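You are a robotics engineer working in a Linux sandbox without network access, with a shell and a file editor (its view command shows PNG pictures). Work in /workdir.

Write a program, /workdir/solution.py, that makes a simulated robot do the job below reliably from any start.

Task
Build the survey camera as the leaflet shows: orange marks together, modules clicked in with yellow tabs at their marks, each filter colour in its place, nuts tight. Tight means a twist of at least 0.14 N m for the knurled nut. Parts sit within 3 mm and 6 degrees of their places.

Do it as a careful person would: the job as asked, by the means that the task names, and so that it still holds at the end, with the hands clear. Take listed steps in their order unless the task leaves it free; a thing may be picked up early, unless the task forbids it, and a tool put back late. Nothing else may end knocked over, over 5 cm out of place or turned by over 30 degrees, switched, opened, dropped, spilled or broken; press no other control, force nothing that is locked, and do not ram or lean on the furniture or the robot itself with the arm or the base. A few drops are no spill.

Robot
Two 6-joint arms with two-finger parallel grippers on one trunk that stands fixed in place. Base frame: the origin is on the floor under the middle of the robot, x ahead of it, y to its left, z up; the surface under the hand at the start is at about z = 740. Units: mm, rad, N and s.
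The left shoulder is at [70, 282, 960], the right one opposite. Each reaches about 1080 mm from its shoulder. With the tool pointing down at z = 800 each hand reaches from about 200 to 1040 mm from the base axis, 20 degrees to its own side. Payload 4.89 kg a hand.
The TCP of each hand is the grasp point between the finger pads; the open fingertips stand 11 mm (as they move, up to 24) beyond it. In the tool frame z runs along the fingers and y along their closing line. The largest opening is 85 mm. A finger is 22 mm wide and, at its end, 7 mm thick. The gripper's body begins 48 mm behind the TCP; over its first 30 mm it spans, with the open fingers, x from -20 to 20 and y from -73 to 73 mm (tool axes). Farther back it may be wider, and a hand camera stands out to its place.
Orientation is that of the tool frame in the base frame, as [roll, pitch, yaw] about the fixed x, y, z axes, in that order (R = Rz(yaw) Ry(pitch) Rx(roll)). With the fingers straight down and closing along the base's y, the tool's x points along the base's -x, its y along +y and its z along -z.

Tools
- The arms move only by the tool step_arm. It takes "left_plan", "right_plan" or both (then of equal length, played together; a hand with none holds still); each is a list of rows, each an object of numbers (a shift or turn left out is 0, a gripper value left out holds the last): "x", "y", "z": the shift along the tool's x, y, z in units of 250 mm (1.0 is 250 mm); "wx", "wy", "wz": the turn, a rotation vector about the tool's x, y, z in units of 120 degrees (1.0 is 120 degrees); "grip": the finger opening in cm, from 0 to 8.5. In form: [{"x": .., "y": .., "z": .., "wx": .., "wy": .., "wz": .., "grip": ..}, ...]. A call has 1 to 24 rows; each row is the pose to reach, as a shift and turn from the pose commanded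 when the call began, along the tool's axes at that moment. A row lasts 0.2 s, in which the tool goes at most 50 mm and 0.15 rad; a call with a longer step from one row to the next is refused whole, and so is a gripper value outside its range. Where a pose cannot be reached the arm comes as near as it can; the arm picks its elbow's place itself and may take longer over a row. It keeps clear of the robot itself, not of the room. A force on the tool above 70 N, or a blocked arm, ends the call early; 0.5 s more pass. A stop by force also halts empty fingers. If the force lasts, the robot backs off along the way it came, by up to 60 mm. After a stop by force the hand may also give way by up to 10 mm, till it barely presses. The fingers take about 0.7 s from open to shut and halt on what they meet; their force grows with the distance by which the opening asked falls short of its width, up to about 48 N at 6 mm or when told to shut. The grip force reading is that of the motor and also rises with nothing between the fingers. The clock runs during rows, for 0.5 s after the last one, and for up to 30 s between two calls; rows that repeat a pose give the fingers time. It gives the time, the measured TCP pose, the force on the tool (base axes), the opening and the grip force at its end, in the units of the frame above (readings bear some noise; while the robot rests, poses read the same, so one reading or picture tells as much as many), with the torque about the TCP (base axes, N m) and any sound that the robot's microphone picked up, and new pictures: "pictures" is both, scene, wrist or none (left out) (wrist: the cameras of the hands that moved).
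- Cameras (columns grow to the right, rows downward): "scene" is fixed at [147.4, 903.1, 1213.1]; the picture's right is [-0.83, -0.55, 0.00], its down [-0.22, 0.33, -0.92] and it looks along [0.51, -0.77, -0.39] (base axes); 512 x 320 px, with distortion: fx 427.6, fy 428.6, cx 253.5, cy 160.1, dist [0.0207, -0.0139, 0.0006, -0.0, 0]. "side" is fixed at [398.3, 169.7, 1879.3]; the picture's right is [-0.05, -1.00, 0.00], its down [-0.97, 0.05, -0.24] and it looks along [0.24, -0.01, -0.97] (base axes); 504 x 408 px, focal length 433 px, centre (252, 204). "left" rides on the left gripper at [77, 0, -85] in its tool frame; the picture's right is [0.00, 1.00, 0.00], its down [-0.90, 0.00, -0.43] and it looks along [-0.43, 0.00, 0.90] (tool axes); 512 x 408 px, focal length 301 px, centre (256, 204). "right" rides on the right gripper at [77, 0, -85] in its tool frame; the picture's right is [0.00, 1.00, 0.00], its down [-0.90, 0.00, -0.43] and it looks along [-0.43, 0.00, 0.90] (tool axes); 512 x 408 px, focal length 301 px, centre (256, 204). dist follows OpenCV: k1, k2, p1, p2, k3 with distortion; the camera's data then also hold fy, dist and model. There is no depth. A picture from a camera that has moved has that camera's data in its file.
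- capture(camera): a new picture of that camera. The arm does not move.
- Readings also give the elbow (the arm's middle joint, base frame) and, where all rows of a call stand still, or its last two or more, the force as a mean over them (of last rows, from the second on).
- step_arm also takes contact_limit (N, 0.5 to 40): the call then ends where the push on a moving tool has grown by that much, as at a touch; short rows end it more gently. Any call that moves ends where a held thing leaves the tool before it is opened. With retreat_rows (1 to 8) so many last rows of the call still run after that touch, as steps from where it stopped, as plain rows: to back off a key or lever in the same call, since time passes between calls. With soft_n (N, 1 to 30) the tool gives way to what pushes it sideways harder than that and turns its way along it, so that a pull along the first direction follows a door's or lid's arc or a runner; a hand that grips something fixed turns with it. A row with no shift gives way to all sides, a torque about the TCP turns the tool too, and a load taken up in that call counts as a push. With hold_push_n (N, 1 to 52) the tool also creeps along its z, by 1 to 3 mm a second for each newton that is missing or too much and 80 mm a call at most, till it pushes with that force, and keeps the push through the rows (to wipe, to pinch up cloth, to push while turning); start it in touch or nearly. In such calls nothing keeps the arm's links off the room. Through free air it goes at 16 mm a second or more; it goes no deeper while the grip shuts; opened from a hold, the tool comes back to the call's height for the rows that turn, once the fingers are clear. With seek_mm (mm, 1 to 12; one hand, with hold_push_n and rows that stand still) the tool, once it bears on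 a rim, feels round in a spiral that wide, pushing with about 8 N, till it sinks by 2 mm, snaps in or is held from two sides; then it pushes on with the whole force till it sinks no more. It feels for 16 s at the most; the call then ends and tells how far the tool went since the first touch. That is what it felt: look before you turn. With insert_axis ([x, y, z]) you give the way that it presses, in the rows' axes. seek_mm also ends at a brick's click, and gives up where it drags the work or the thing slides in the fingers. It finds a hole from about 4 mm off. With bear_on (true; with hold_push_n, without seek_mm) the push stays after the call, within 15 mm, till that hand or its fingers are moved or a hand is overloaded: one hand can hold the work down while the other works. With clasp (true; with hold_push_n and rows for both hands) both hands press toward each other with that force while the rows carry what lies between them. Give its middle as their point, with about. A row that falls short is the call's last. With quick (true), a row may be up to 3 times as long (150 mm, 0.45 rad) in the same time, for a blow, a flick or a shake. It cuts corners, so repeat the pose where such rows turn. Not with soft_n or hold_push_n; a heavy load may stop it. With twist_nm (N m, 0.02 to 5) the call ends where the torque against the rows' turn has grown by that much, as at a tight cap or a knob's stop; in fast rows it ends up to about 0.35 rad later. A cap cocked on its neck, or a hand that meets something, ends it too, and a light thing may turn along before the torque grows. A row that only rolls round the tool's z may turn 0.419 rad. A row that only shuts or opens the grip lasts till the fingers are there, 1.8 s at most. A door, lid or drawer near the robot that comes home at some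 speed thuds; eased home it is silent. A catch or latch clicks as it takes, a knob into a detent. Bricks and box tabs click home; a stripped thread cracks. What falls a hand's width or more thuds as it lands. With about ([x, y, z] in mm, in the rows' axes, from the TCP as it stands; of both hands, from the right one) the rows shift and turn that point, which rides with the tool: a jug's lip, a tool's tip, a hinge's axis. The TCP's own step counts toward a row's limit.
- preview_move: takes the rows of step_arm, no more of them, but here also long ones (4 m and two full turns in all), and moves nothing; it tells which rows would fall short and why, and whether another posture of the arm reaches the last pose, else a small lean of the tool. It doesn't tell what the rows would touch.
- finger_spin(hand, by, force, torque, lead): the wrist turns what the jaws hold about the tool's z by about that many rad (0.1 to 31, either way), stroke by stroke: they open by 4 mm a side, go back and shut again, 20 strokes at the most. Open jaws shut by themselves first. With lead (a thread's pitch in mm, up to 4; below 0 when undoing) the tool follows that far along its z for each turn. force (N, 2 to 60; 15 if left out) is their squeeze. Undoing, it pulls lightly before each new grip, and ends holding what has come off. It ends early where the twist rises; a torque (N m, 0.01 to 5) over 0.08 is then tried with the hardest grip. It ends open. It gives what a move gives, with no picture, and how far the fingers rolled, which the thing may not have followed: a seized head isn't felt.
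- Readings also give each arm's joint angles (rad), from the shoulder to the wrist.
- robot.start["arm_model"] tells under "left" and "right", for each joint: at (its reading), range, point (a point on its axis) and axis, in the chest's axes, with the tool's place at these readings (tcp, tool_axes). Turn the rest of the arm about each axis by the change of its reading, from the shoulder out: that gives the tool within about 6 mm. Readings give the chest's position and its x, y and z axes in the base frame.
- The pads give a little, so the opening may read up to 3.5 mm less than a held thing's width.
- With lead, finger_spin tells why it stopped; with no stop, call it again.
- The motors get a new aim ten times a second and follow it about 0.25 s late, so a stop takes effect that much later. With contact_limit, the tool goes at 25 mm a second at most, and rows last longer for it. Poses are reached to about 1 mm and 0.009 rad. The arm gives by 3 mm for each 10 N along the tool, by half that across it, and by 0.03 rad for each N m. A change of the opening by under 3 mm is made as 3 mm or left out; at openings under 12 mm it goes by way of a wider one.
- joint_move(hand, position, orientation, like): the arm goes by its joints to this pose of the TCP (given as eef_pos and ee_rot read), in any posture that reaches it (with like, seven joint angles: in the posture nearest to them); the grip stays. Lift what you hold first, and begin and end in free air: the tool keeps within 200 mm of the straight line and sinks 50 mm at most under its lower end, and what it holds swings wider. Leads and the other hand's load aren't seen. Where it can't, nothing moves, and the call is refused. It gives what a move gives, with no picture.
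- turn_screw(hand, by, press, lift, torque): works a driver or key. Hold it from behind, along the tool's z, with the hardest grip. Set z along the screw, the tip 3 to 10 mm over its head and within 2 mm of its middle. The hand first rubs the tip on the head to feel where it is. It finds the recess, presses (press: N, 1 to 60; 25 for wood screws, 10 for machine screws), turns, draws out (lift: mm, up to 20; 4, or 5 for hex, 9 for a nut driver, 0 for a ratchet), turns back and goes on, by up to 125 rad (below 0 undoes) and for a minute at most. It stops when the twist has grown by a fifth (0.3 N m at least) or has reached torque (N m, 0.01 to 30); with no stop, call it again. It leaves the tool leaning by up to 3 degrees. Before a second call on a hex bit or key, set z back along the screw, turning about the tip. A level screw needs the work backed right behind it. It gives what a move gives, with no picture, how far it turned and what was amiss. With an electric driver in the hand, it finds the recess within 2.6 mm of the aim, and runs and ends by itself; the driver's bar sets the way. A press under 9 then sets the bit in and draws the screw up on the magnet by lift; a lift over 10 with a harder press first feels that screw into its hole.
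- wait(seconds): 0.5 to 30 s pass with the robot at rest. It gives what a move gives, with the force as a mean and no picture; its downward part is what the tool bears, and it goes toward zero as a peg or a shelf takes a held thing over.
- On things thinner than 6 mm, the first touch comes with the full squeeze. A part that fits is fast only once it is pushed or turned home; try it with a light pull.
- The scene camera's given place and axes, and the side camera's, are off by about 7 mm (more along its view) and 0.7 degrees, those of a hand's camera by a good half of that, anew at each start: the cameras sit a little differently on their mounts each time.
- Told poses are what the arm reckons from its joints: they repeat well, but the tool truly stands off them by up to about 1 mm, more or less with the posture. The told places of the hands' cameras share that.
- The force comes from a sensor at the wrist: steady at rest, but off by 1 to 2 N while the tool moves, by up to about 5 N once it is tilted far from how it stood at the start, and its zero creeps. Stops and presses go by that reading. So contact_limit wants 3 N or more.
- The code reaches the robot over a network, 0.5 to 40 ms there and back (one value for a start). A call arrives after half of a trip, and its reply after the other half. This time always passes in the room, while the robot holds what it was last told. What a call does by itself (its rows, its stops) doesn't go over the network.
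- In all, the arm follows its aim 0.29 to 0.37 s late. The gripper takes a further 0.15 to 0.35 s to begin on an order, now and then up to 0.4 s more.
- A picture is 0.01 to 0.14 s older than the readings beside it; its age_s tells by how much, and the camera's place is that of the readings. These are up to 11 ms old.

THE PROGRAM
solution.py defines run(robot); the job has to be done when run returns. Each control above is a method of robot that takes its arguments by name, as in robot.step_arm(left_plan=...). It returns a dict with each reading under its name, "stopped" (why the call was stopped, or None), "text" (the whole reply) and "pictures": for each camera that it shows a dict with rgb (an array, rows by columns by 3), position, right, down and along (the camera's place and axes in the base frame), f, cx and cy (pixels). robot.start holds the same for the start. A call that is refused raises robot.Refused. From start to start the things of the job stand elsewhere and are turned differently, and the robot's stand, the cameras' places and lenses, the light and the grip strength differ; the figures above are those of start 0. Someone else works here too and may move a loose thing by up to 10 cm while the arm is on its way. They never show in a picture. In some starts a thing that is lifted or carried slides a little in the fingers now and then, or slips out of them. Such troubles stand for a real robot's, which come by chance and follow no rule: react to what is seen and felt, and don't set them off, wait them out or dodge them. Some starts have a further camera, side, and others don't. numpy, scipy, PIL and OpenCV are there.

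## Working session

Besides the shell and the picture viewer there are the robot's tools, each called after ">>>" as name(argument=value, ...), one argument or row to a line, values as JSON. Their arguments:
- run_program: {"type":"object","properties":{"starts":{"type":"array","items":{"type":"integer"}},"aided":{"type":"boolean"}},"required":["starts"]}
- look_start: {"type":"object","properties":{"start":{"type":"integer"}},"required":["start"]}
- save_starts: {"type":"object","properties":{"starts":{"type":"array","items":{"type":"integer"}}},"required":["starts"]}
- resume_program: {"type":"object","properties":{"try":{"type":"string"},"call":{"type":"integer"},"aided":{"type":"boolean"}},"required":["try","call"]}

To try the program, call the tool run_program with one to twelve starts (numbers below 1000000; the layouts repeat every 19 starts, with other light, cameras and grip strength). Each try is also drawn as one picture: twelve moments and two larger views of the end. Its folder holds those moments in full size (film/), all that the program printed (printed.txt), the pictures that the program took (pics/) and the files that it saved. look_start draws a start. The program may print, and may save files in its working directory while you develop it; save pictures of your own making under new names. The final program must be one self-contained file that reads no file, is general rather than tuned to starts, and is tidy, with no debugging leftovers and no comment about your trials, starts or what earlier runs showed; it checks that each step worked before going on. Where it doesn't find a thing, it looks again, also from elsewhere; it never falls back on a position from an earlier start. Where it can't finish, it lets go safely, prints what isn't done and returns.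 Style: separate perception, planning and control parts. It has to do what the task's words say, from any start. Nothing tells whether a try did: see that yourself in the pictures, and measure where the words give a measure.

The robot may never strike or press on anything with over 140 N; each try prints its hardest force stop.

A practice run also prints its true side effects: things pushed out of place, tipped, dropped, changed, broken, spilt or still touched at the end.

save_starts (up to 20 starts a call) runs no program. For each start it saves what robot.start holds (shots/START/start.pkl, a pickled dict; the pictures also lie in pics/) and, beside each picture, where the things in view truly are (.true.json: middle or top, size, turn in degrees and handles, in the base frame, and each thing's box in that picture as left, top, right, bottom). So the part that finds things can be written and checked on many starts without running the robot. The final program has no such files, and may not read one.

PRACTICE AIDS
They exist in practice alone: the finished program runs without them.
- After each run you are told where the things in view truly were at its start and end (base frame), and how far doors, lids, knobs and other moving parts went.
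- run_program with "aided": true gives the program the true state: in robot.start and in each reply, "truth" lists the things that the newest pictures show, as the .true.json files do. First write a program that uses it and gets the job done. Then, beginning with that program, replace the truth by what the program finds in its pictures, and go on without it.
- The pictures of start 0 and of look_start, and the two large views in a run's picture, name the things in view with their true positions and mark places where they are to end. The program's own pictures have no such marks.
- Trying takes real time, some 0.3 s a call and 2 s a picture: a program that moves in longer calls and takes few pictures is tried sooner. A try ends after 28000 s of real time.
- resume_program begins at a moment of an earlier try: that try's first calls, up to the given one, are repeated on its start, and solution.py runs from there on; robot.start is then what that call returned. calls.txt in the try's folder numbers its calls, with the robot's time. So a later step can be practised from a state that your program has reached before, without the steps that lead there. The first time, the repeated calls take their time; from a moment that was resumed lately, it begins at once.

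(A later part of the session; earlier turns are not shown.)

```bash
cd /workdir; cat src/d_plan.py src/f_control.py
```

```text
# ======================================================================================
# Planning: what the arms reach, and the ways there
# ======================================================================================

LEFT, RIGHT = 1, -1
SHOULDER = np.array([60.0, 420.0, 960.0])    # of the left arm, on its upright axis
WRIST_OFFSET = 133.0                         # from the plane of the arm's links, toward the other arm
STRETCH_LIMIT = 811.0                        # from shoulder to wrist; the arm is straight at 817
UPRIGHT_REACH = 895.0                        # from the shoulder's axis, with the fingers straight down
WRIST_RANGE = np.radians(160)
HOVER = 62.0                                 # parts are looked at and carried from this much higher


def blend(a, b, share):
    return make_pose(a[:3, 3] + share * (b[:3, 3] - a[:3, 3]), a[:3, :3] @ turn(share * rotvec_between(a, b)))


def straight(a, b, step=45.0):
    """The poses from a (left out) to b."""
    count = max(np.linalg.norm(b[:3, 3] - a[:3, 3]) / step, np.linalg.norm(rotvec_between(a, b)) / 0.125)
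    count = int(np.ceil(count - 1e-6))
    return [blend(a, b, (k + 1) / count) for k in range(count)]


def wrist_of(side, tool):
    """Where the tool's axis meets the wrist, from the shoulder."""
    return apply(tool, (0, 0, -242.0)) - SHOULDER * (1, side, 1)


def azimuth(side, tool):
    """The direction of the arm's links; at this heading the wrist is in the middle of its range."""
    x, y, _ = wrist_of(side, tool)
    return np.arctan2(y, x) + side * np.arcsin(WRIST_OFFSET / max(np.hypot(x, y), 200))


def stretch(side, tool):
    """How far the arm has to span from shoulder to wrist for this tool pose."""
    across = np.r_[direction(azimuth(side, tool) + np.pi / 2), 0]
    wrist, last_link = wrist_of(side, tool), np.cross(tool[:3, 2], across)
    return float(np.linalg.norm(wrist - (wrist @ across) * across - 100 * last_link / np.linalg.norm(last_link)))


def wrist_turn(side, tool):
    return wrap(heading_of(tool) - azimuth(side, tool))


def overreach(side, places):
    """How far these places lie beyond an upright tool's reach."""
    return np.maximum(np.linalg.norm(places - SHOULDER[:2] * (1, side), axis=-1) - UPRIGHT_REACH, 0)


@functools.lru_cache(maxsize=None)
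def tool_points(gap):
    """Points that fill the fingers and mark out the camera and the wrist, in the tool's frame."""
    sections = np.array(finger_sections(gap))
    sections = np.vstack([sections, (sections[1:] + sections[:-1]) / 2])
    fingers = [(x, side * y, z) for half, inner, outer, z in sections for side in (-1, 1)
               for x in np.linspace(-half, half, 7) for y in np.linspace(inner, outer, 4)]
    camera = apply(CAMERA_ON_TOOL, list(itertools.product((-30, 0, 30), (-25, 0, 25), (0, -35))))
    return np.vstack([fingers, camera] + [ring(np.eye(4), 55, z, 12) for z in (-110, -190, -270)])


def clearance(points, obstacles, enough=25.0):
    """How far the points stay from the discs, beside or above them."""
    low, high = points.min(axis=0) - enough - 16, points.max(axis=0) + enough + 16
    near = obstacles[np.all((obstacles[:, :2] > low[:2]) & (obstacles[:, :2] < high[:2]), axis=1)
                     & (obstacles[:, 3] > low[2] + 16)]
    points = points[points[:, 2] < near[:, 3].max(initial=0) + enough]
    beside = cdist(points[:, :2], near[:, :2]) - near[:, 2]
    return float(np.maximum(beside, points[:, 2:] - near[:, 3]).min(initial=enough))


def sweep(side, a, b, step):
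    """The poses from a (left out) to b, turning the way that the wrist allows."""
    start, end = (azimuth(side, tool) + wrist_turn(side, tool) for tool in (a, b))
    a_plain, b_plain = (make_pose(tool[:3, 3], turn(-UP * heading) @ tool[:3, :3])
                        for tool, heading in ((a, start), (b, end)))
    spin = abs(end - start) + np.linalg.norm(rotvec_between(a_plain, b_plain))
    count = int(np.ceil(max(1, np.linalg.norm(b[:3, 3] - a[:3, 3]) / step, spin / 0.12)))
    poses = []
    for share in np.arange(1, count + 1) / count:
        plain = blend(a_plain, b_plain, share)
        poses.append(make_pose(plain[:3, 3], turn(UP * (start + share * (end - start))) @ plain[:3, :3]))
    return poses


def drawn_back(scene, side, tool, points):
    """The tool's pose, taken toward the arm till it is in reach and the points on it clear the leaflet."""
    for _ in range(30):
        if stretch(side, tool) < STRETCH_LIMIT and clearance(apply(tool, points), scene.fixtures) > 8:
            break
        tool = shifted(tool, np.r_[-4 * direction(azimuth(side, tool)), 0])
    return tool


def route(scene, side, start, end, points, step):
    """The way over everything on the bench, for a tool with these points riding on it."""
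    def over(tool):
        return raised(tool, max(0.0, level - apply(tool, points)[:, 2].min()))

    level = max([scene.bench_z + HOVER - 2] + [part.discs()[:, 3].max() + 10 for part in scene.loose if part.stray])
    across = [drawn_back(scene, side, over(tool), points) for tool in sweep(side, over(start), over(end), 0.9 * step)[:-1]]
    corners = [start, over(start), *across, over(end), end]
    return [pose for a, b in zip(corners, corners[1:]) for pose in straight(a, b, step)] + [end]


def hovering(tool):
    """Where the tool comes from to reach a pose: from as nearly above as the fingers' faces allow."""
    way = UP - tool[2, 1] * tool[:3, 1]
    return shifted(tool, HOVER * way / np.linalg.norm(way))


def viewpoint(side, point, distance, heading=0.0, tilt=0.0, aside=0.0):
    """A tool pose from which the camera sees the point, aside mm off the picture's middle.
    The tool leans as far as it takes to reach."""
    x, y, _ = point - SHOULDER * (1, side, 1)
    axis = np.array([y, -x, 0]) / np.hypot(x, y)
    for lean in np.radians(np.arange(0, 41, 4)):
        tool = make_pose(rotation=turn(axis * lean)) @ tool_pose((0, 0, 0), heading, tilt)
        tool = shifted(tool, point - apply(tool @ CAMERA_ON_TOOL, (aside, 0, distance)))
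        if stretch(side, tool) < STRETCH_LIMIT - 15:
            break
    return tool


# ======================================================================================
# Planning: how to take a part, and where to put it
# ======================================================================================

YAWS = np.radians(np.arange(0, 360, 15))
TILTS = np.radians([0] + [sign * tilt for tilt in range(6, 43, 6) for sign in (1, -1)])
ANY_TILTS = np.radians([sign * tilt for tilt in (*range(10, 91, 10), *range(120, 161, 10)) for sign in (1, -1)])
DRAG_EFFORT = 20.0
SPIN_START = np.radians(75)    # of the wrist, which leaves room for the strokes that run a nut down


@dataclass(frozen=True)
class Stance:
    """A part's pose with the fingers round it, how wide they may open there, and what that costs."""
    pose: np.ndarray
    gap: float
    cost: float


@dataclass(frozen=True)
class Move:
    """One hand takes a part and leaves it elsewhere. hold is the tool's pose in the part's frame;
    step is the step of the leaflet that this does, if any."""
    side: int
    part: Part
    grip: Grip
    hold: np.ndarray
    pick: Stance
    place: Stance
    cost: float
    step: Step = None


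def hold_of(grip, heading, tilt):
    point = (grip.x, grip.y, grip.tips + (0 if grip.beyond else 11 * abs(np.sin(tilt))))
    return tool_pose(point, heading, tilt) @ make_pose((grip.aside, 0, grip.beyond - tip_reach(grip.width)))


def pinches(part):
    """Ways to pinch a small fallen part from above, however it lies, as (grip, hold)."""
    points, middle = apply(part.pose, part.skin.points[:800]), apply(part.pose, UP * part.kind.height / 2)
    for heading, tilt, aside, depth in itertools.product(YAWS, (0, -0.3, 0.3), (0, -6, 6), (4, 0, -3)):
        tips = tool_pose(middle, heading, tilt) @ make_pose((aside, 0, depth))
        x, y, z = apply(inverse(tips), points).T
        across = y[(np.abs(x) < 11) & (z < 0)]
        grip = Grip(0, 0, 0, round(np.ptp(across)), None, 120 + 4 * abs(aside) - 10 * depth, True, beyond=1.0)
        yield grip, inverse(part.pose) @ tips @ make_pose((0, across.min() + grip.width / 2, -tip_reach(grip.width)))


def holds_for(part, step):
    """The ways to hold a part, as (grip, hold)."""
    holds = list(pinches(part)) if part.stray and not part.kind.mark else []
    for grip in part.kind.grips:
        if (step and grip.makeshift) or (grip.beyond and not part.stray):
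            continue
        tilts = ANY_TILTS if grip.beyond else TILTS if part.stray else TILTS[:{NUT: 1, MODULE: 5}.get(step and step.kind, 9)]
        headings = [0.0] if part.kind.round else YAWS if grip.heading is None else grip.heading + np.array([0, np.pi])
        holds += [(grip, hold_of(grip, heading, tilt)) for tilt in tilts for heading in headings]
    return holds


def turned_round(pose):
    return [pose @ flat_pose(0, 0, 0, yaw) for yaw in YAWS]


def slant_limit(tool):
    """How far the tool may slant; less where that lowers the camera."""
    return np.radians(45 if tool[2, 0] >= 0 else 34)


def landing(kind, grip, hold):
    """The pose, from its upright one, in which a part is let go: leaning as far as the tool can't,
    with neither the part nor the fingers in the ground."""
    if not grip.beyond:
        return np.eye(4)
    axis = np.cross(UP, hold[:3, 2])
    pose = make_pose(rotation=turn(axis / (np.linalg.norm(axis) + 1e-9) * max(slant_of(hold) - slant_limit(hold), 0)))
    points = np.vstack([hull_of(kind, pose), apply(pose @ hold, tool_points(grip.width))])
    return raised(pose, -points[:, 2].min())


def best_stance(side, poses, grip, hold, obstacles, wrist=0.0):
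    """The best of these poses of a part for the hand to hold it in, or None."""
    best = None
    for pose in poses:
        tool = pose @ hold
        if slant_of(tool) > slant_limit(tool) + 0.01:
            continue
        span, twist = stretch(side, hovering(tool)), wrist_turn(side, tool)
        if span > STRETCH_LIMIT or abs(twist) > WRIST_RANGE:
            continue
        for room, strain in ((13.0, 0.0), (7.0, 12.0)):
            gap = max(grip.width + room, 15.0)
            cost = strain + 100 * slant_of(tool) + 5 * abs(twist - wrist) + 0.5 * max(span - 790, 0)
            if best is None or cost < best.cost:
                free = clearance(apply(tool, tool_points(gap)), obstacles)
                cost += 8 * max(6 - free, 0)
                if free > 1.0 and (best is None or cost < best.cost):
                    best = Stance(pose, gap, cost)
    return best


def picks_for(scene, part, step, wrist):
    """The ways to take a part, as (the least that the move can cost, side, grip, hold, stance), in that order."""
    floor = [(*part.place, 150, scene.ground_z(part.place))] if part.stray else np.empty((0, 4))
    obstacles, picks = np.vstack([scene.obstacles(without=[part]), floor]), []
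    for (grip, hold), side in itertools.product(holds_for(part, step), (LEFT, RIGHT)):
        sources = turned_round(part.pose) if part.kind.round and grip.tips else [part.pose]
        pick = best_stance(side, sources, grip, hold, obstacles, wrist)
        if pick:
            lean = max(slant_of(hold) - slant_limit(hold), 0)
            picks.append((grip.drawback + pick.cost + 100 * slant_of(hold) + 150 * lean, side, grip, hold, pick))
    return sorted(picks, key=lambda item: item[0])


def plan_move(scene, part, places, step=None):
    """The best way to take a part to one of the places, each a list of poses; the first ones are
    preferred. Where taking it has failed before, chance has a say, so that the next try differs."""
    obstacles = scene.obstacles(without=[part])
    chance, doubt = np.random.default_rng(len(scene.misses)), min(scene.misses_at(part.place), 3)
    wrist = SPIN_START if step and step.kind is NUT else 0.0
    best = None
    for least, side, grip, hold, pick in picks_for(scene, part, step, doubt * chance.uniform(-0.7, 0.7)):
        let_go = landing(part.kind, grip, hold)
        least += 20 * doubt * chance.random()
        for rank, poses in enumerate(places):
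            if best and best.cost <= least + 8 * rank:
                break
            place = best_stance(side, [pose @ let_go for pose in poses], grip, hold, obstacles, wrist)
            cost = place and least + 8 * rank + place.cost - 100 * slant_of(let_go @ hold)
            if place and (best is None or cost < best.cost):
                best = Move(side, part, grip, hold, pick, place, cost, step)
    return best


def amended(scene, move, part):
    """The move, for its part as seen anew; None if that asks for a new plan."""
    yaw = yaw_of(move.pick.pose if part.kind.round else part.pose)
    pose = flat_pose(*part.pose[:3, 3], yaw)
    alike = apart(pose, move.pick.pose) < 10 and abs(yaw_between(pose, move.pick.pose)) < 0.35
    pick = alike and best_stance(move.side, [pose], move.grip, move.hold, scene.obstacles(without=[part]))
    return replace(move, part=part, pick=pick) if pick else None


def next_steps(scene):
    """The steps that may come next: those left of the leaflet's first unfinished kind."""
    return [step for step in scene.steps_left if step.kind is scene.steps_left[0].kind]


def parts_for(scene, step):
    return [part for part in scene.loose if part.kind is step.kind and part.colour == step.colour]


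def plan_fitting(scene, busy_side):
    """The best move that does a next step, or None."""
    moves = []
    for step in next_steps(scene):
        seat = step.seat(scene.assembly.pose)
        moves += [plan_move(scene, part, [turned_round(seat) if step.kind.round else [seat]], step)
                  for part in parts_for(scene, step) if not part.stray]
        if any(moves) and not step.colour:
            break

    def cost(move):
        return move.cost + 10 * (move.side != busy_side) + 60 * scene.misses_at(move.part.place)

    return min(filter(None, moves), key=cost, default=None)


def free_places(scene, part, keep_out=(), least=0.0):
    """Some places on open bench or tray, at least so far from the part, each as the poses in which
    it fits there. Near and roomy places, and those that both arms reach, come first."""
    grid, body = scene.grid, np.array(part.kind.body)
    free = np.uint8(np.maximum(scene.bench_room, scene.tray_room) > 6)
    for x, y, radius, _ in (*scene.obstacles(without=[part]), *keep_out):
        cv2.circle(free, tuple(int(n) for n in grid.cell((x, y))[::-1]), round(radius / grid.step), 0, -1)
    room = ndimage.distance_transform_edt(free) * grid.step
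    places = grid.points(0.0)[::7, ::7, :2][room[::7, ::7] > 20]
    distances = np.linalg.norm(places - part.place, axis=1)
    rooms = np.array([np.min(room[grid.cell(places[:, None] + apply(pose, body[:, :3])[:, :2])] - body[:, 2], axis=1)
                      for pose in turned_round(np.eye(4))]).T
    costs = (distances + 8 * np.maximum(30 - rooms.max(axis=1), 0)
             + 4 * (overreach(LEFT, places + (15, 0)) + overreach(RIGHT, places + (15, 0))))
    fitting = rooms > np.clip(rooms.max(axis=1, keepdims=True) - 8, 8, 25)
    usable = fitting.any(axis=1) & (distances >= least) & (np.linalg.norm(places - scene.assembly.place, axis=1) < STATION - 200)
    order = [k for k in np.argsort(costs) if usable[k]][:150]
    return [[flat_pose(*places[k], scene.ground_z(places[k]), yaw) for yaw in YAWS[fitting[k]]]
            for k in order[::len(order) // 12 + 1]]


def plan_relocation(scene, part, keep_out=(), least=0.0):
    """A move that takes a part to a free place at least so far off, or None."""
    return plan_move(scene, part, free_places(scene, part, keep_out, least))


def resting_places(scene, move):
    """Where the part of a move that failed can be put down: where it came from, or elsewhere."""
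    obstacles = scene.obstacles()
    if not move.part.stray and clearance(hull_of(move.part.kind, move.pick.pose, 0.0), obstacles) > 0:
        yield move.pick
    let_go = landing(move.part.kind, move.grip, move.hold)
    for poses in free_places(scene, move.part):
        stance = best_stance(move.side, [pose @ let_go for pose in poses], move.grip, move.hold, obstacles)
        if stance:
            yield stance


def plan_rescue(scene):
    """A move that stands a stray part on a free place, if it is needed next or is in the way."""
    strays = [part for part in scene.loose if part.stray
              and (part.kind is next_steps(scene)[0].kind or part.kind.mark or part.overlaps(scene.assembly))]
    return next(filter(None, (plan_relocation(scene, part, least=30.0) for part in strays)), None)


def plan_easing(scene):
    """A move that eases the next step: it brings its part nearer, or takes a neighbour away."""
    parts = [part for step in next_steps(scene) for part in parts_for(scene, step)]
    neighbours = [other for part in parts for other in scene.loose
                  if not other.kind.mark and 0 < apart(part.pose, other.pose) < part.kind.radius + 45]
    return next(filter(None, (plan_relocation(scene, part, least=40.0) for part in parts + neighbours)), None)


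def awkwardness(scene, pose):
    """How badly the arms reach the seats that are left, with the chassis at this pose."""
    left = scene.steps_left
    seats = apply(pose, [(step.x, step.y, 0) for step in left])[:, :2]
    beyond = np.array([overreach(LEFT, seats), overreach(RIGHT, seats)])
    by_both = beyond.max(axis=0) * [step.kind is not NUT for step in left]
    return float(np.sum(5 * beyond.min(axis=0) + 4 * (by_both > 0) + 0.1 * by_both))


def plan_drag(scene):
    """A move that slides the assembly to where the arms reach it better, or that first clears
    a small part out of its way; None if it is best left where it is."""
    start = scene.assembly.pose
    outline = rectangle(166, 106, 10, 8, 2)[0]
    outline = np.c_[outline, np.zeros(len(outline))]
    small = [part for part in scene.loose if not part.kind.mark]
    fixed = scene.obstacles(without=small + [scene.assembly])

    def room_of(pose):
        points = apply(pose, outline)
        return min(scene.bench_room[scene.grid.cell(points)].min() + 2, clearance(points, fixed))

    best_cost, best = awkwardness(scene, start), None
    if best_cost < DRAG_EFFORT:
        return None
    targets = [flat_pose(*start[:3, 3] + (dx, dy, 0), yaw_of(start) + np.radians(degrees))
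               for dx in range(0, -301, -10) for dy in range(-100, 101, 10) for degrees in (0, -12, 12, -24, 24)]
    efforts = [DRAG_EFFORT + 0.1 * apart(start, pose) + 25 * abs(rotvec_between(start, pose)[2]) + awkwardness(scene, pose)
               for pose in targets]
    least_room = min(room_of(start), 8.0) - 1
    for index in np.argsort(efforts):
        if efforts[index] >= best_cost:
            break
        way = straight(start, targets[index], 12.0)
        if not way or any(room_of(pose) < least_room for pose in way[::-1]):
            continue
        swept = np.vstack([replace(scene.assembly, pose=pose).discs() for pose in way])
        in_the_way = [part for part in small if clearance(part.pose[None, :3, 3], swept, 50.0) < part.kind.radius + 14]
        cost = efforts[index] + 12 * len(in_the_way) + max(20 - room_of(way[-1]), 0)
        if cost < best_cost:
            move = (plan_relocation(scene, in_the_way[0], swept) if in_the_way
                    else plan_move(scene, scene.assembly, [[targets[index]]]))
            if move:
                best_cost, best = cost, move
    return best


# ======================================================================================
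# Control: one arm with its gripper and camera
# ======================================================================================


class Setback(Exception):
    """Something didn't go as planned; it may be tried again."""


class Lost(Setback):
    """A part has to be searched for."""


class Blocked(Setback):
    """A place is taken."""


class Hand:
    """Moves one tool through poses of the base frame. aim is the pose last commanded; load is the
    part in the fingers, with its pose in the tool's frame."""

    def __init__(self, robot, name):
        self.robot, self.name = robot, name
        self.side = LEFT if name == 'left' else RIGHT
        self.reply = robot.start
        self.aim = self.pose
        self.mount = np.eye(4)
        self.load = None
        self.heard = ''

    def reading(self, key):
        return self.reply[f'{self.name}_{key}']

    @property
    def pose(self):
        return make_pose(self.reading('eef_pos'), Rotation.from_euler('xyz', self.reading('ee_rot')).as_matrix())

    @property
    def gap(self):
        return float(self.reading('finger_gap'))

    @property
    def twist(self):
        """The torque against a turn about the tool's z."""
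        return float(-self.pose[:3, 2] @ self.reading('moment'))

    @property
    def load_z(self):
        return (self.pose @ self.load.pose)[2, 3]

    def _call(self, control, **arguments):
        try:
            return getattr(self.robot, control)(**arguments)
        except self.robot.Refused as refusal:
            self.aim = self.pose
            raise Setback(f'{control} was refused: {refusal}') from refusal

    def look(self):
        return View(self._call('capture', camera=self.name)['pictures'][self.name], self.gap, self.mount)

    def _rows(self, poses, gap):
        rows = []
        for pose in poses:
            shift = apply(inverse(self.aim), pose[:3, 3]) / 250
            spin = rotvec_between(self.aim, pose) / np.radians(120)
            rows.append(dict(zip(('x', 'y', 'z', 'wx', 'wy', 'wz'), map(float, (*shift, *spin)))))
            if gap is not None:
                rows[-1]['grip'] = float(np.clip(gap, 0, 85)) / 10
        return rows

    def _take_in(self, reply, aim=None):
        self.reply = reply
        self.heard += str(reply.get('heard', ''))
        astray = aim is None or reply['stopped'] or np.linalg.norm(aim[:3, 3] - self.pose[:3, 3]) > 3
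        self.aim = self.pose if astray else aim
        return reply['stopped']

    def follow(self, poses, gap=None, **options):
        """Plays one row for each pose. Tells why the arm stopped early, or None."""
        for first in range(0, len(poses), 24):
            batch = poses[first:first + 24]
            reply = self._call('step_arm', **{self.name + '_plan': self._rows(batch, gap)}, **options)
            if self._take_in(reply, None if 'hold_push_n' in options else batch[-1]):
                return reply['stopped']
        return None

    def glide(self, target, step=45.0, **options):
        return self.follow(straight(self.aim, target, step) + [target], **options)

    def swing(self, target):
        """Goes to a pose near by, turning the way that the wrist allows."""
        return self.follow(sweep(self.side, self.aim, target, 10.0))

    def set_gap(self, gap):
        return self.follow([self.aim], gap)

    def align(self, target, tolerance=0.3):
        """Corrects the aim till the fingertips truly stand as at target."""
        tips = (0, 0, 28.0)
        for _ in range(4):
            miss = apply(target, tips) - apply(self.pose, tips)
            spin = rotvec_between(self.pose, target)
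            if np.linalg.norm(miss[:2]) < tolerance and abs(miss[2]) < 0.8 and np.linalg.norm(spin) < 0.008:
                break
            self.follow([shifted(self.aim, 0.7 * miss) @ make_pose(rotation=turn(0.5 * spin))] * 2)

    def sink(self, z, step, limit):
        """Goes straight down till the TCP is at z. Tells whether it touched something first."""
        return bool(self.glide(raised(self.aim, z - self.pose[2, 3]), step, contact_limit=limit))

    def rise(self, height=HOVER):
        return self.glide(raised(self.aim, height), 15.0)

    def press(self, force, **options):
        """Pushes straight down."""
        down = [float(value) for value in -self.aim[2, :3]]
        leaning = {'insert_axis': down} if down[2] < 0.999 else {}
        return self.follow([self.aim] * 3, hold_push_n=force, **leaning, **options)

    def spin(self, angle):
        """Runs the nut in the fingers along its thread. Tells how far they rolled, and why they stopped."""
        stopped = self._take_in(self._call(
            'finger_spin', hand=self.name, by=angle, force=15, torque=0.07, lead=float(np.sign(angle) * THREAD_PITCH)))
        return abs(float(self.reply.get('fingers rolled', 0.0))), stopped

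    def wrench(self, goal, push):
        """Shuts the open fingers and turns on bit by bit, till the twist reads goal or grows no
        more. Tells the greatest twist that was read at rest, with the tips clear of the work."""
        self.follow([self.aim] * 3)
        zero, floor, twists = self.twist, self.pose[2, 3] - 3.0, [0.0]
        self.set_gap(0.0)
        self.press(push)
        while twists[-1] < goal and (len(twists) < 4 or twists[-1] > twists[-4] + 0.015):
            angle = np.clip(1.5 * (goal - twists[-1]), 0.04, 0.1)
            stopped = self.follow([self.aim @ flat_pose(0, 0, 0, angle)] * 4, hold_push_n=push)
            if stopped or self.pose[2, 3] < floor:
                break
            twists.append(self.twist - zero)
        return max(twists)
```

```bash
cd /workdir; cat src/g_job.py; cat dev/proto.py; cat dev/t14.py
```

```text
# ======================================================================================
# Control: looking, and moving parts about
# ======================================================================================

PARKED = np.array([450.0, 480.0, 1000.0])    # the left hand; the right one mirrors it
SURVEY = [(600, 150), (780, 150), (780, 450), (600, 450)]
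SURVEY_Z = 1055.0
# Viewpoints on a part: the camera's distance, heading and tilt (degrees), and how far aside it looks.
CALIBRATION = [(230, 0, 0, 0), (190, 55, 0, -55), (240, 35, 28, 40), (240, -35, 28, -40), (280, -55, 0, 90)]
SECOND_LOOKS = [(240, 0, 0, 0), (330, 35, 0, 130), (330, -35, 0, -130), (220, 0, 25, 0)]
ALL_ROUND = [(0, 8, 0), (110, 8, 0), (-110, 8, 0), (0, -22, 0)]


class Handler:
    """Works with one hand at a time while the other is parked."""

    def __init__(self, robot):
        self.hands = {LEFT: Hand(robot, 'left'), RIGHT: Hand(robot, 'right')}
        self.hand = self.hands[RIGHT]
        self.scene = Scene()
        self.move = None    # the move that last took hold of a part
        self.calibrated = False

    def use(self, side):
        if side != self.hand.side:
            self.park()
            self.hand = self.hands[side]

    def park(self):
        self.travel(tool_pose(PARKED * (1, self.hand.side, 1), 0.0))

    def travel(self, target, gap=None):
        hand = self.hand
        points = tool_points(round(max(hand.gap, gap or 0)))
        if hand.load:
            points = np.vstack([points, hull_of(hand.load.kind, hand.load.pose)])
        stopped = hand.follow(route(self.scene, hand.side, hand.aim, target, points, 28.0 if hand.load else 45.0), gap)
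        self.check_load()
        if stopped:
            raise Setback(f'the {hand.name} arm stopped on its way: {stopped}')

    def check_load(self):
        hand = self.hand
        if hand.load and hand.gap < 3.0:
            name, hand.load = hand.load.name, None
            self.scene.lost_at = hand.pose[:2, 3]
            raise Lost(f'the {name} slipped from the fingers')

    def look(self):
        view = self.hand.look()
        if self.hand.load:
            view.paint(view.hidden, hull_of(self.hand.load.kind, view.tool @ self.hand.load.pose, margin=2.5))
        return view

    def look_at(self, part, distance, heading, tilt, aside):
        side, point = self.hand.side, apply(part.pose, UP * part.kind.face)
        tool = viewpoint(side, point, distance, np.radians(heading), np.radians(tilt), aside)
        self.travel(drawn_back(self.scene, side, tool, tool_points(85)), None if self.hand.load else 85.0)
        return self.look()

    def survey(self, shift):
        """Pictures of the whole bench from high up, for each hand."""
        views = {}
        for side in (-self.hand.side, self.hand.side):
            self.use(side)
            views[side] = []
            for x, y in SURVEY:
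                self.travel(tool_pose((x + shift[0], side * (y + shift[1]), SURVEY_Z), 0.0), 85.0)
                views[side].append(self.look())
        return views

    def take_stock(self, attempt=0):
        """Surveys the bench, from other places at each attempt, and hunts for what is missing."""
        scene, by_side = self.scene, self.survey(45 * min(attempt, 1) * direction(2.4 * attempt))
        views = by_side[LEFT] + by_side[RIGHT]
        if not self.calibrated:
            scene.read_long_parts(views)
            if scene.assembly is None:
                raise Lost('the chassis was not found')
            scene.bench_z = float(np.mean([self.calibrate(side) for side in (self.hand.side, -self.hand.side)]))
            self.calibrated = True
            for side, hand in self.hands.items():
                for view in by_side[side]:
                    view.set_mount(hand.mount)
        scene.read_all(views)
        for sought in scene.missing():
            if scene.wanted()[sought.kind, sought.colour]:
                self.hunt(sought, views)
            if any(part.stray for part in scene.long_parts()):
                return
        self.sight(scene.assembly, here=False)

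    def hunt(self, sought, views):
        """Looks from all round at the places where the survey's views hint at a missing part."""
        for point in self.scene.stray_places(views, sought)[:3]:
            self.use(LEFT if point[1] > 0 else RIGHT)
            guess = replace(sought, pose=make_pose(point - UP * sought.kind.face))
            near = [self.look_at(guess, 190 + sought.kind.radius, *stand) for stand in ALL_ROUND]
            part = find_stray(self.scene.evidence(near), self.scene.relief(), sought, point)
            if part:
                return self.scene.add_stray(part, near, views)
            self.scene.misses.append(point[:2])
        return None

    def calibrate(self, side):
        """Finds how a hand's camera sits, from views round a long part. Tells the bench's height."""
        self.use(side)
        for part in sorted(self.scene.long_parts(), key=lambda part: -side * part.place[1]):
            views = [self.look_at(part, *stand) for stand in CALIBRATION]
            seen = {view: find_long_part(view, part.kind, part.place, 25, BENCH_Z, LEVEL) for view in views}
            views = [view for view in views if seen[view]]
            if len(views) >= 4:
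                mount, fit = fit_mount(views, part.kind.edges, [seen[view].pose for view in views], np.eye(4))
                if fit.score > 0.5:
                    self.hand.mount = mount
                    return fit.pose[2, 3] - TRAY_FLOOR * (fit.pose[2, 3] > BENCH_Z + TRAY_FLOOR / 2)
        raise Lost(f'the {self.hand.name} camera could not be calibrated')

    def views_of(self, part, here=True):
        """Pictures of a part: from where the hand stands if here, then from other viewpoints."""
        if here:
            yield self.look()
        for stand in SECOND_LOOKS:
            yield self.look_at(part, *stand)

    def sight(self, part, here=True):
        """Finds a part anew, and looks till its way round is beyond doubt."""
        for count, view in enumerate(self.views_of(part, here)):
            seen = self.scene.refind(view, part, 135 if count else 70)
            if seen and (seen.kind.mark is None or seen.mark > PLAIN_MARK):
                return seen
            part = seen or part
        self.scene.lose(part, part.place)
        raise Lost(f'the {part.name} is not where it was')

    def check_from_above(self, move):
        """Looks at the part from over it. Gives the move as amended."""
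        self.travel(hovering(move.pick.pose @ move.hold), move.pick.gap)
        part = self.sight(move.part)
        move = amended(self.scene, move, part)
        if move is None or (part.kind is MODULE and move.step and part.mark < PLAIN_TAB):
            raise Setback(f'the {part.name} lies otherwise than planned')
        return move

    def grip(self, move):
        """Closes the fingers on a part. Gives the move as amended."""
        self.use(move.side)
        self.scene.misses.append(move.part.place)
        move = move if move.part.stray else self.check_from_above(move)
        hand, part, tool = self.hand, move.part, move.pick.pose @ move.hold
        failure, slack = (Lost, 9.0) if part.stray else (Setback, 0.0)
        self.travel(hovering(tool), move.pick.gap)
        hand.align(hovering(tool), 0.6)
        way = tool[:3, 3] - hovering(tool)[:3, 3]
        if not hand.glide(shifted(hand.aim, way), 5.0, contact_limit=6.0):
            hand.align(tool, 0.8)
        elif not part.stray or np.linalg.norm(tool[:3, 3] - hand.pose[:3, 3]) > 6:
            hand.glide(shifted(hand.aim, -way / 2), 15.0)
            raise failure(f'the fingers met something on their way down to the {part.name}')
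        miss = apply(inverse(hand.pose) @ tool, (0, 0, 24.0)) - (0, 0, 24.0)
        hand.set_gap(0.0)
        if not max(move.grip.width - 4.0 - slack, 3.0 if part.stray else 1.0) < hand.gap < move.grip.width + 2.5 + slack:
            hand.set_gap(move.pick.gap)
            hand.glide(shifted(hand.aim, -way / 2), 15.0)
            raise failure(f'the fingers did not close on the {part.name}')
        self.scene.misses.pop()
        hand.load = replace(part, pose=shifted(inverse(move.hold), miss * (1, 0, 1)))
        self.move = move
        return move

    def take(self, move):
        move = self.grip(move)
        self.scene.forget(move.part)
        self.hand.rise()
        self.check_load()
        return move

    def release(self, gap):
        self.hand.set_gap(gap)
        self.hand.load = None
        self.hand.rise()

    def set_down(self, stance):
        """Stands the part in the fingers on the bench or a tray."""
        hand, part = self.hand, self.hand.load
        tool = stance.pose @ inverse(part.pose)
        self.travel(raised(tool, HOVER))
        if not hand.sink(tool[2, 3] + 6, 5.0, 6.0):
            hand.sink(tool[2, 3] - 6, 2.0, 4.0)
        self.check_load()
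        if hand.load_z > stance.pose[2, 3] + 8:
            raise Blocked(f'the place for the {part.name} is not free')
        self.release(stance.gap)
        self.scene.loose.append(replace(part, pose=stance.pose))

    def relocate(self, move):
        self.set_down(self.take(move).place)
        if move.part.stray:
            self.take_stock()

    def drag(self, move):
        """Slides the assembly over the bench."""
        move = self.grip(move)
        hand = self.hand
        stopped = hand.glide(raised(move.place.pose @ move.hold, 0.5), 5.0, contact_limit=14.0)
        pose = hand.pose @ hand.load.pose
        self.release(move.place.gap)
        self.scene.assembly = replace(move.part, pose=flat_pose(*pose[:2, 3], self.scene.bench_z, yaw_of(pose)))
        self.sight(self.scene.assembly, here=False)
        if stopped:
            raise Setback('the chassis met something on its way')


# ======================================================================================
# Control: the job
# ======================================================================================

CLICK_FORCES = (25.0, 38.0, 50.0)
PATIENCE = 24          # moves and recoveries for one step
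# How far over its seat a part stands once it is in its socket or on its thread, before it goes home.
ENTERED = {MODULE: (-2.0, 3.9), NUT: (2.5, 7.0)}
TIGHT = 0.14           # N m
TIGHTENING = 0.20
TIGHTENING_PUSHES = (12.0, 16.0, 20.0, 24.0)


class Builder(Handler):
    """Follows the leaflet."""

    def __init__(self, robot):
        super().__init__(robot)
        self.faults = []

    def advance(self):
        """Does the next step of the leaflet, or what makes way for it."""
        scene = self.scene
        move = plan_rescue(scene) or (None if scene.done else plan_drag(scene))
        move = move or plan_fitting(scene, self.hand.side) or plan_drag(scene) or plan_easing(scene)
        if move is None:
            raise Lost(f'no {next_steps(scene)[0].kind.name} can be brought to its place')
        if move.step:
            self.fit(move)
        elif move.part is scene.assembly:
            self.drag(move)
        else:
            self.relocate(move)

    def fit(self, move):
        """Takes a part to its seat. The assembly is sighted from over the seat: past a small part
        in the fingers, or before a long one is fetched."""
        scene, step = self.scene, move.step
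        seat = inverse(scene.assembly.pose) @ move.place.pose
        over_seat = raised(move.place.pose @ move.hold, HOVER)
        self.use(move.side)
        if step.kind.mark:
            self.travel(viewpoint(move.side, move.place.pose[:3, 3], 215, heading_of(over_seat)), 85.0)
            self.sight(scene.assembly)
        move = self.take(move)
        if not step.kind.mark:
            self.travel(over_seat)
            self.sight(scene.assembly)
        seat = scene.assembly.pose @ seat
        if not best_stance(move.side, [seat], move.grip, move.hold, scene.obstacles()):
            raise Setback('the chassis lies otherwise than planned')
        self.insert(step, seat)
        if step.kind is NUT:
            self.run_down(step, seat)
            self.tighten(step)
        self.release(move.place.gap)
        self.confirm(step)

    def insert(self, step, seat):
        hand = self.hand
        tool = seat @ inverse(hand.load.pose)
        self.travel(raised(tool, HOVER))
        hand.align(raised(tool, HOVER), 0.6)
        if hand.sink(tool[2, 3] + step.kind.entry + 3, 5.0, 6.0):
            raise Setback(f'the {step.name} met something on its way down')
        hand.align(raised(tool, step.kind.entry + 3))
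        low, high = ENTERED.get(step.kind, (-2.5, 2.0))
        hand.heard = ''
        if not hand.sink(tool[2, 3] + low - 3, 2.0, 4.0):
            raise Setback(f'the {step.name} found nothing to stand on')
        for seek in ({}, {'seek_mm': 4}):
            hand.press(6.0 if step.kind is NUT and not seek else 10.0, **seek)
            self.check_load()
            if low < hand.load_z - seat[2, 3] < high and (step.kind is not MODULE or self.click()):
                return
            if hand.load_z - seat[2, 3] < low:
                break
            hand.press(4.0)
        raise Setback(f'the {step.name} did not go in')

    def click(self):
        for force in CLICK_FORCES:
            if 'snap' not in self.hand.heard:
                self.hand.press(force)
        return 'snap' in self.hand.heard

    def run_down(self, step, seat):
        """Spins a nut down till it stops at the end of its thread. One that doesn't is taken off."""
        hand, rolled, stalls = self.hand, 0.0, 0
        seated = raised(hand.aim, seat[2, 3] - hand.load_z + 1.5)
        while rolled < 2 * THREAD_TURN and stalls < 4:
            angle, stopped = hand.spin(20.0)
            rolled += angle
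            stalls += bool(stopped) or angle < 1.0
            self.check_load()
            hand.swing(raised(seated, max(THREAD_TURN - rolled, 0) * THREAD_PITCH / (2 * np.pi)))
            if 'twist' in (stopped or '') and rolled > 0.75 * THREAD_TURN:
                return
        for _ in range(4):
            hand.spin(-20.0)
            if hand.gap < self.move.grip.width + 2.5:
                raise Setback(f'the {step.name} did not run down')
            hand.swing(make_pose(hand.aim[:3, 3], seated[:3, :3]))
        hand.load = None
        raise Lost(f'the {step.name} did not come off again')

    def tighten(self, step):
        """Tightens a nut. The push keeps the assembly from turning along."""
        hand, start, most = self.hand, self.hand.aim, 0.0
        for push in TIGHTENING_PUSHES:
            most = max(most, hand.wrench(TIGHTENING, push))
            if most >= TIGHTENING:
                break
            hand.set_gap(self.move.place.gap)
            hand.swing(start)
        if most < TIGHT + 0.02:
            self.faults.append(f'the {step.name} is not tight')

    def confirm(self, step):
        """Ticks a step off once a picture shows it done."""
        assembly = replace(self.scene.assembly, kind=assembly_kind(self.scene.done + [step]))
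        for view in self.views_of(assembly):
            seen = refind_long_part(view, assembly, self.scene.bench_z)
            if seen and shows_fitted(view, step, seen.pose):
                self.scene.done.append(step)
                self.scene.assembly = seen
                return
        raise Lost(f'the {step.name} does not show in its place')

    def put_back(self):
        """Gets the hand up and empty."""
        hand = self.hand
        if hand.pose[2, 3] < self.scene.bench_z + 100:
            hand.rise()
        self.check_load()
        if hand.load:
            for stance in itertools.islice(resting_places(self.scene, self.move), 4):
                with contextlib.suppress(Blocked):
                    self.set_down(stance)
                    return self.scene.misses.append(stance.pose[:2, 3])
            raise Setback(f'the {hand.load.name} could not be put down')
        return None

    def recover(self, setback, attempt):
        """Puts down what is held, and looks again at as much as is in doubt."""
        scene, held = self.scene, self.hand.load
        self.put_back()
        if isinstance(setback, Lost) or scene.doubtful() or scene.missing() or attempt % 4 == 3:
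            self.take_stock(attempt)
        elif held:
            self.sight(scene.assembly, here=False)

    def build(self):
        """Works till the leaflet is through, or till a step has failed too often."""
        setback, setbacks, turns = Lost(), 0, 0
        while self.scene.steps_left and turns < PATIENCE:
            done = len(self.scene.done)
            try:
                if setback:
                    self.recover(setback, setbacks)
                else:
                    self.advance()
                setback = None
            except Setback as new:
                print(f'Trying again: {new}.')
                setback, setbacks = new, setbacks + 1
            setbacks, turns = (0, 0) if len(self.scene.done) > done else (setbacks, turns + 1)

    def withdraw(self):
        """Leaves both hands empty and clear of the work."""
        with contextlib.suppress(Setback):
            self.put_back()
        with contextlib.suppress(Setback):
            if self.hand.load:
                self.travel(raised(self.move.pick.pose @ self.move.hold, HOVER))
                self.hand.sink(self.hand.pose[2, 3] - HOVER - 10, 2.0, 4.0)
                self.release(self.move.pick.gap)
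            self.park()


def run(robot):
    builder = Builder(robot)
    try:
        builder.build()
    finally:
        builder.withdraw()
    undone = [f'the {step.name} is not fitted' for step in builder.scene.steps_left] + builder.faults
    print('\n'.join(f'Not done: {item}.' for item in undone) or 'The camera is built.')
from hs import *
import time
def within(b,x,y,z,margin=0.0):
    length,width,corner,low,high,_,mx,my=b
    return (np.hypot(np.maximum(abs(x-mx)-length/2+corner,0),np.maximum(abs(y-my)-width/2+corner,0))<=corner-margin)&(z>low+margin)&(z<high-margin)
@functools.lru_cache(None)
def outl(l,w,c): return rectangle(l,w,c,2.5,round(0.6*c))
def contour(blocks,eye,tag=False):
    rows=[]
    for i,(length,width,corner,low,high,*_) in enumerate(blocks):
        points,normals=outl(length,width,corner)
        facing=np.sum((eye[:2]-points)*normals,axis=1)
        for z,up in((low,-1),(high,1)):
            r=rim((points,normals),z,z,eye,ANY);r[:,8]=up
            rows.append(r[(facing>0)!=(up*(eye[2]-z)>0)])
        for k in np.flatnonzero(facing*np.roll(facing,1)<0):
            k-=abs(facing[k-1])<abs(facing[k])
            rows+=[[*points[k],z,*UP,*normals[k],0,*ANY] for z in np.arange(low+1,high,2.0)]
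    rows=np.vstack(rows)
    probes=rows[:,None,:3]+np.linspace(-24,24,25)[:,None]*eye/np.linalg.norm(eye)
    return rows[~np.any([within(b,*probes.T,0.2) for b in blocks],axis=(0,1))]
def marking(outline,z,up,eye,colour,only=None):
    rows=rim(outline,z,z,eye,colour,only)
    return rows if up*(eye[2]-z)>0.25*np.linalg.norm(eye) else rows[:0]
D=dict(m_r=12.6,m_lo=0.3,m_hi=7.7,s_r=11.5,s_hi=10.5,b_l=13.1,b_w=20.8,b_hi=19.4,k_l=12,k_w=6,
       c_r=15.8,c_lo=.3,c_hi=18.3,t_r=12.0,t_hi=23.5,g_r=8.35,g_z=24.5,i_r=14.2,
       n_r=8.7,n_lo=3.4,n_hi=11.3,o_r=6.5,o_lo=0.2,u_r=3.3,h_r=2.75,h_z=11.7)
def mod_e(eye):
    B=pegs(MIDDLE,D['m_r'],D['m_lo'],D['m_hi'],'dark')+pegs(MIDDLE,D['s_r'],7,D['s_hi'],'dark')+[block(D['b_l'],D['b_w'],6.5,8,D['b_hi'],'dark')]
    return np.vstack([contour(B,eye),marking(rectangle(D['k_l'],D['k_w'],spacing=2),0,-1,eye,LESS_YELLOW)])
def cup_e(eye):
    B=pegs(MIDDLE,D['c_r'],D['c_lo'],D['c_hi'],'dark')+pegs(MIDDLE,D['t_r'],18,D['t_hi'],'dark')
    return np.vstack([contour(B,eye),marking(circle(0,0,D['g_r']),D['g_z'],1,eye,ANY),marking(circle(0,0,D['i_r']),0,-1,eye,BRIGHTER)])
def nut_e(eye):
    B=pegs(MIDDLE,D['n_r'],D['n_lo'],D['n_hi'],'dark')+pegs(MIDDLE,D['o_r'],D['o_lo'],4,'dark')
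    return np.vstack([contour(B,eye),marking(circle(0,0,D['h_r'],10),D['h_z'],1,eye,BRIGHTER),marking(circle(0,0,D['u_r'],10),0,-1,eye,BRIGHTER),marking(circle(0,0,D['o_r'],16),0,-1,eye,DARKER,'near')])
EDG={'module':mod_e,'filter cup':cup_e,'nut':nut_e}
ALL=(5,5,5,.3,.3,.3)
def brute(vs,sought,c,n=60):
    k=sought.kind;out=[]
    for a in sphere_points(n):
        R=Rotation.align_vectors([a],[UP])[0].as_matrix()
        for yaw in ([0] if k.round else np.arange(3)*np.pi/3):
            p=make_pose(c,R)@flat_pose(0,0,-k.height/2,yaw)
            out.append(fit_pose(vs,EDG[k.name],p,ALL,(6,4,3)))
    out.sort(key=lambda f:-f.score)
    out=[fit_pose(vs,EDG[k.name],f.pose,ALL,(4,3,2,2)) for f in out[:25]]
    return sorted(out,key=lambda f:-f.score)
if __name__=='__main__':
    C=pickle.load(open(f'/tmp/cases{sys.argv[1]}.pkl','rb'))
    for i in map(int,sys.argv[2:]):
        run,n,gi,t=C[i];fn=f'/tmp/cc{sys.argv[1]}{i}.pkl'
        sc,views,sought,groups,mk=restore(run,n);vs=[mk(k) for k in groups[gi]];pt=aim_of(vs)
        ev=sc.evidence(vs);rel=sc.relief();P=search_poses(ev,rel,sought,pt);c=apply(P[0],UP*sought.kind.height/2);t0=time.time()
        F=brute(vs,sought,c);ax=F[0].pose[:3,2];other=next((f for f in F if f.pose[:3,2]@ax<.85),None)
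        g=lambda p:(lambda a:round(float(a[0][0]/(a[1][0]+.05)),2))(support(ev,sought,p[None],sought.skin.exposed.shape[1]))
        print(i,sought.name[-6:],'paint',round(np.degrees(lean_of(P[0]))),g(P[0]),'| edge',round(np.degrees(lean_of(F[0].pose))),round(F[0].score,2),g(F[0].pose),'hits',sum(f.pose[:3,2]@ax>.98 for f in F),'| next',other and (round(np.degrees(lean_of(other.pose))),round(other.score,2),g(other.pose)),*(('TRUE',t['tilt'],(apply(F[0].pose,UP*sought.kind.height/2)-t['centre']).round(0)) if t else (apply(F[0].pose,UP*sought.kind.height/2).round(),)),f'{time.time()-t0:.0f}s',flush=True)
        S=getlog(run);st=state(run,n)
        pickle.dump((sought.kind.name,F[0].pose,[(S[k][1],S[k][2],st['mounts'][S[k][0]]) for k in groups[gi]]),open(fn,'wb'))
from hs import *
from t12 import kind_of
import time
def cases(runs):
    for run in runs:
        L=None;seen=[]
        for n in hunts(run):
            st=state(run,n);S=getlog(run);near=[k for k in S if n<k<=st['end']]
            if L is None: L=[d.get('truth') for _,_,d in log(run)]
            m=st.get('per',4)
            for gi in range(0,len(near)-m+1,m):
                g=near[gi:gi+m];vs=[View(S[k][1],S[k][2],st['mounts'][S[k][0]]) for k in g];pt=aim_of(vs)
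                known=[b[:2,3] for a,b,c,d in st['loose'] if a==st['sought'][0]]+[LEAFLET[i].seat(st['A'])[:2,3] for i in st['done'] if LEAFLET[i].kind.name==st['sought'][0]]
                T=[t for k in g for t in L[k] or [] if kind_of(t) and kind_of(t).name==st['sought'][0] and np.linalg.norm(t['centre'][:2]-pt[:2])<22+.5*kind_of(t).radius and (t['tilt']>2 or all(np.linalg.norm(t['centre'][:2]-q)>5 for q in known))]
                t=T[0] if T else None;key=np.array(t['centre'] if t else pt)
                if any(np.linalg.norm(key-q)<(3 if t else 15) for q in seen): continue
                seen.append(key);yield run,n,gi//m,t
if __name__=='__main__':
    if sys.argv[1]=='mk': pickle.dump(list(cases(sys.argv[3:])),open(f'/tmp/cases{sys.argv[2]}.pkl','wb'));sys.exit()
    C=pickle.load(open(f'/tmp/cases{sys.argv[1]}.pkl','rb'));sel=eval(sys.argv[2]);ims=[]
    for i,(run,n,gi,t) in enumerate(C):
        if not sel(i,t): continue
        sc,views,sought,groups,mk=restore(run,n);vs=[mk(k) for k in groups[gi]];pt=aim_of(vs);t0=time.time()
        ev=sc.evidence(vs);rel=sc.relief();P=search_poses(ev,rel,sought,pt);g,s=support(ev,sought,P,sought.skin.exposed.shape[1]);u=unrest(rel,sought,P)
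        search0=search_poses;import lib;lib.search_poses=lambda *a:P;F=find_stray(ev,rel,sought,pt);lib.search_poses=search0;P=np.r_[[F.pose],P[:2]] if F else P[:3];c=apply(P[0],UP*sought.kind.height/2)
        print(i,run,n,gi,sought.name[:10],f"g {g[0]/(s[0]+.05):.2f} s {F and round(F.score,2)} lean",np.degrees([lean_of(p) for p in P]).round().astype(int),*(('TRUE',t['tilt'],(c-t['centre']).round(0),'z',t['centre'][2]) if t else ('none',c.round())),f'{time.time()-t0:.0f}s',flush=True)
        if len(sys.argv)>3:
            paint=np.bincount(sought.skin.paints).argmax();h=int(sought.kind.radius*1.6+20)
            for e in ev[:4]:
                m=(render(e.view,apply(P[0],sought.skin.points),sought.skin.paints)[1]>=0).astype('u1');q=e.view.project(c)
                for im in (gam({'rgb':e.view.rgb}),np.dstack([(127+127*e.gains[paint]).astype('u1')]*3)):
                    a=cv2.resize(cut(im,q,h),(170,170),interpolation=cv2.INTER_CUBIC);mm=cv2.resize(cut(cv2.erode(m,np.ones((2,2),'u1')),q,h),(170,170),interpolation=0)
                    cv2.drawContours(a,cv2.findContours(mm,cv2.RETR_EXTERNAL,cv2.CHAIN_APPROX_NONE)[0],-1,(0,255,0),1);ims.append(a)
    if ims: mont(ims,'../v/a.png',8,1)
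```

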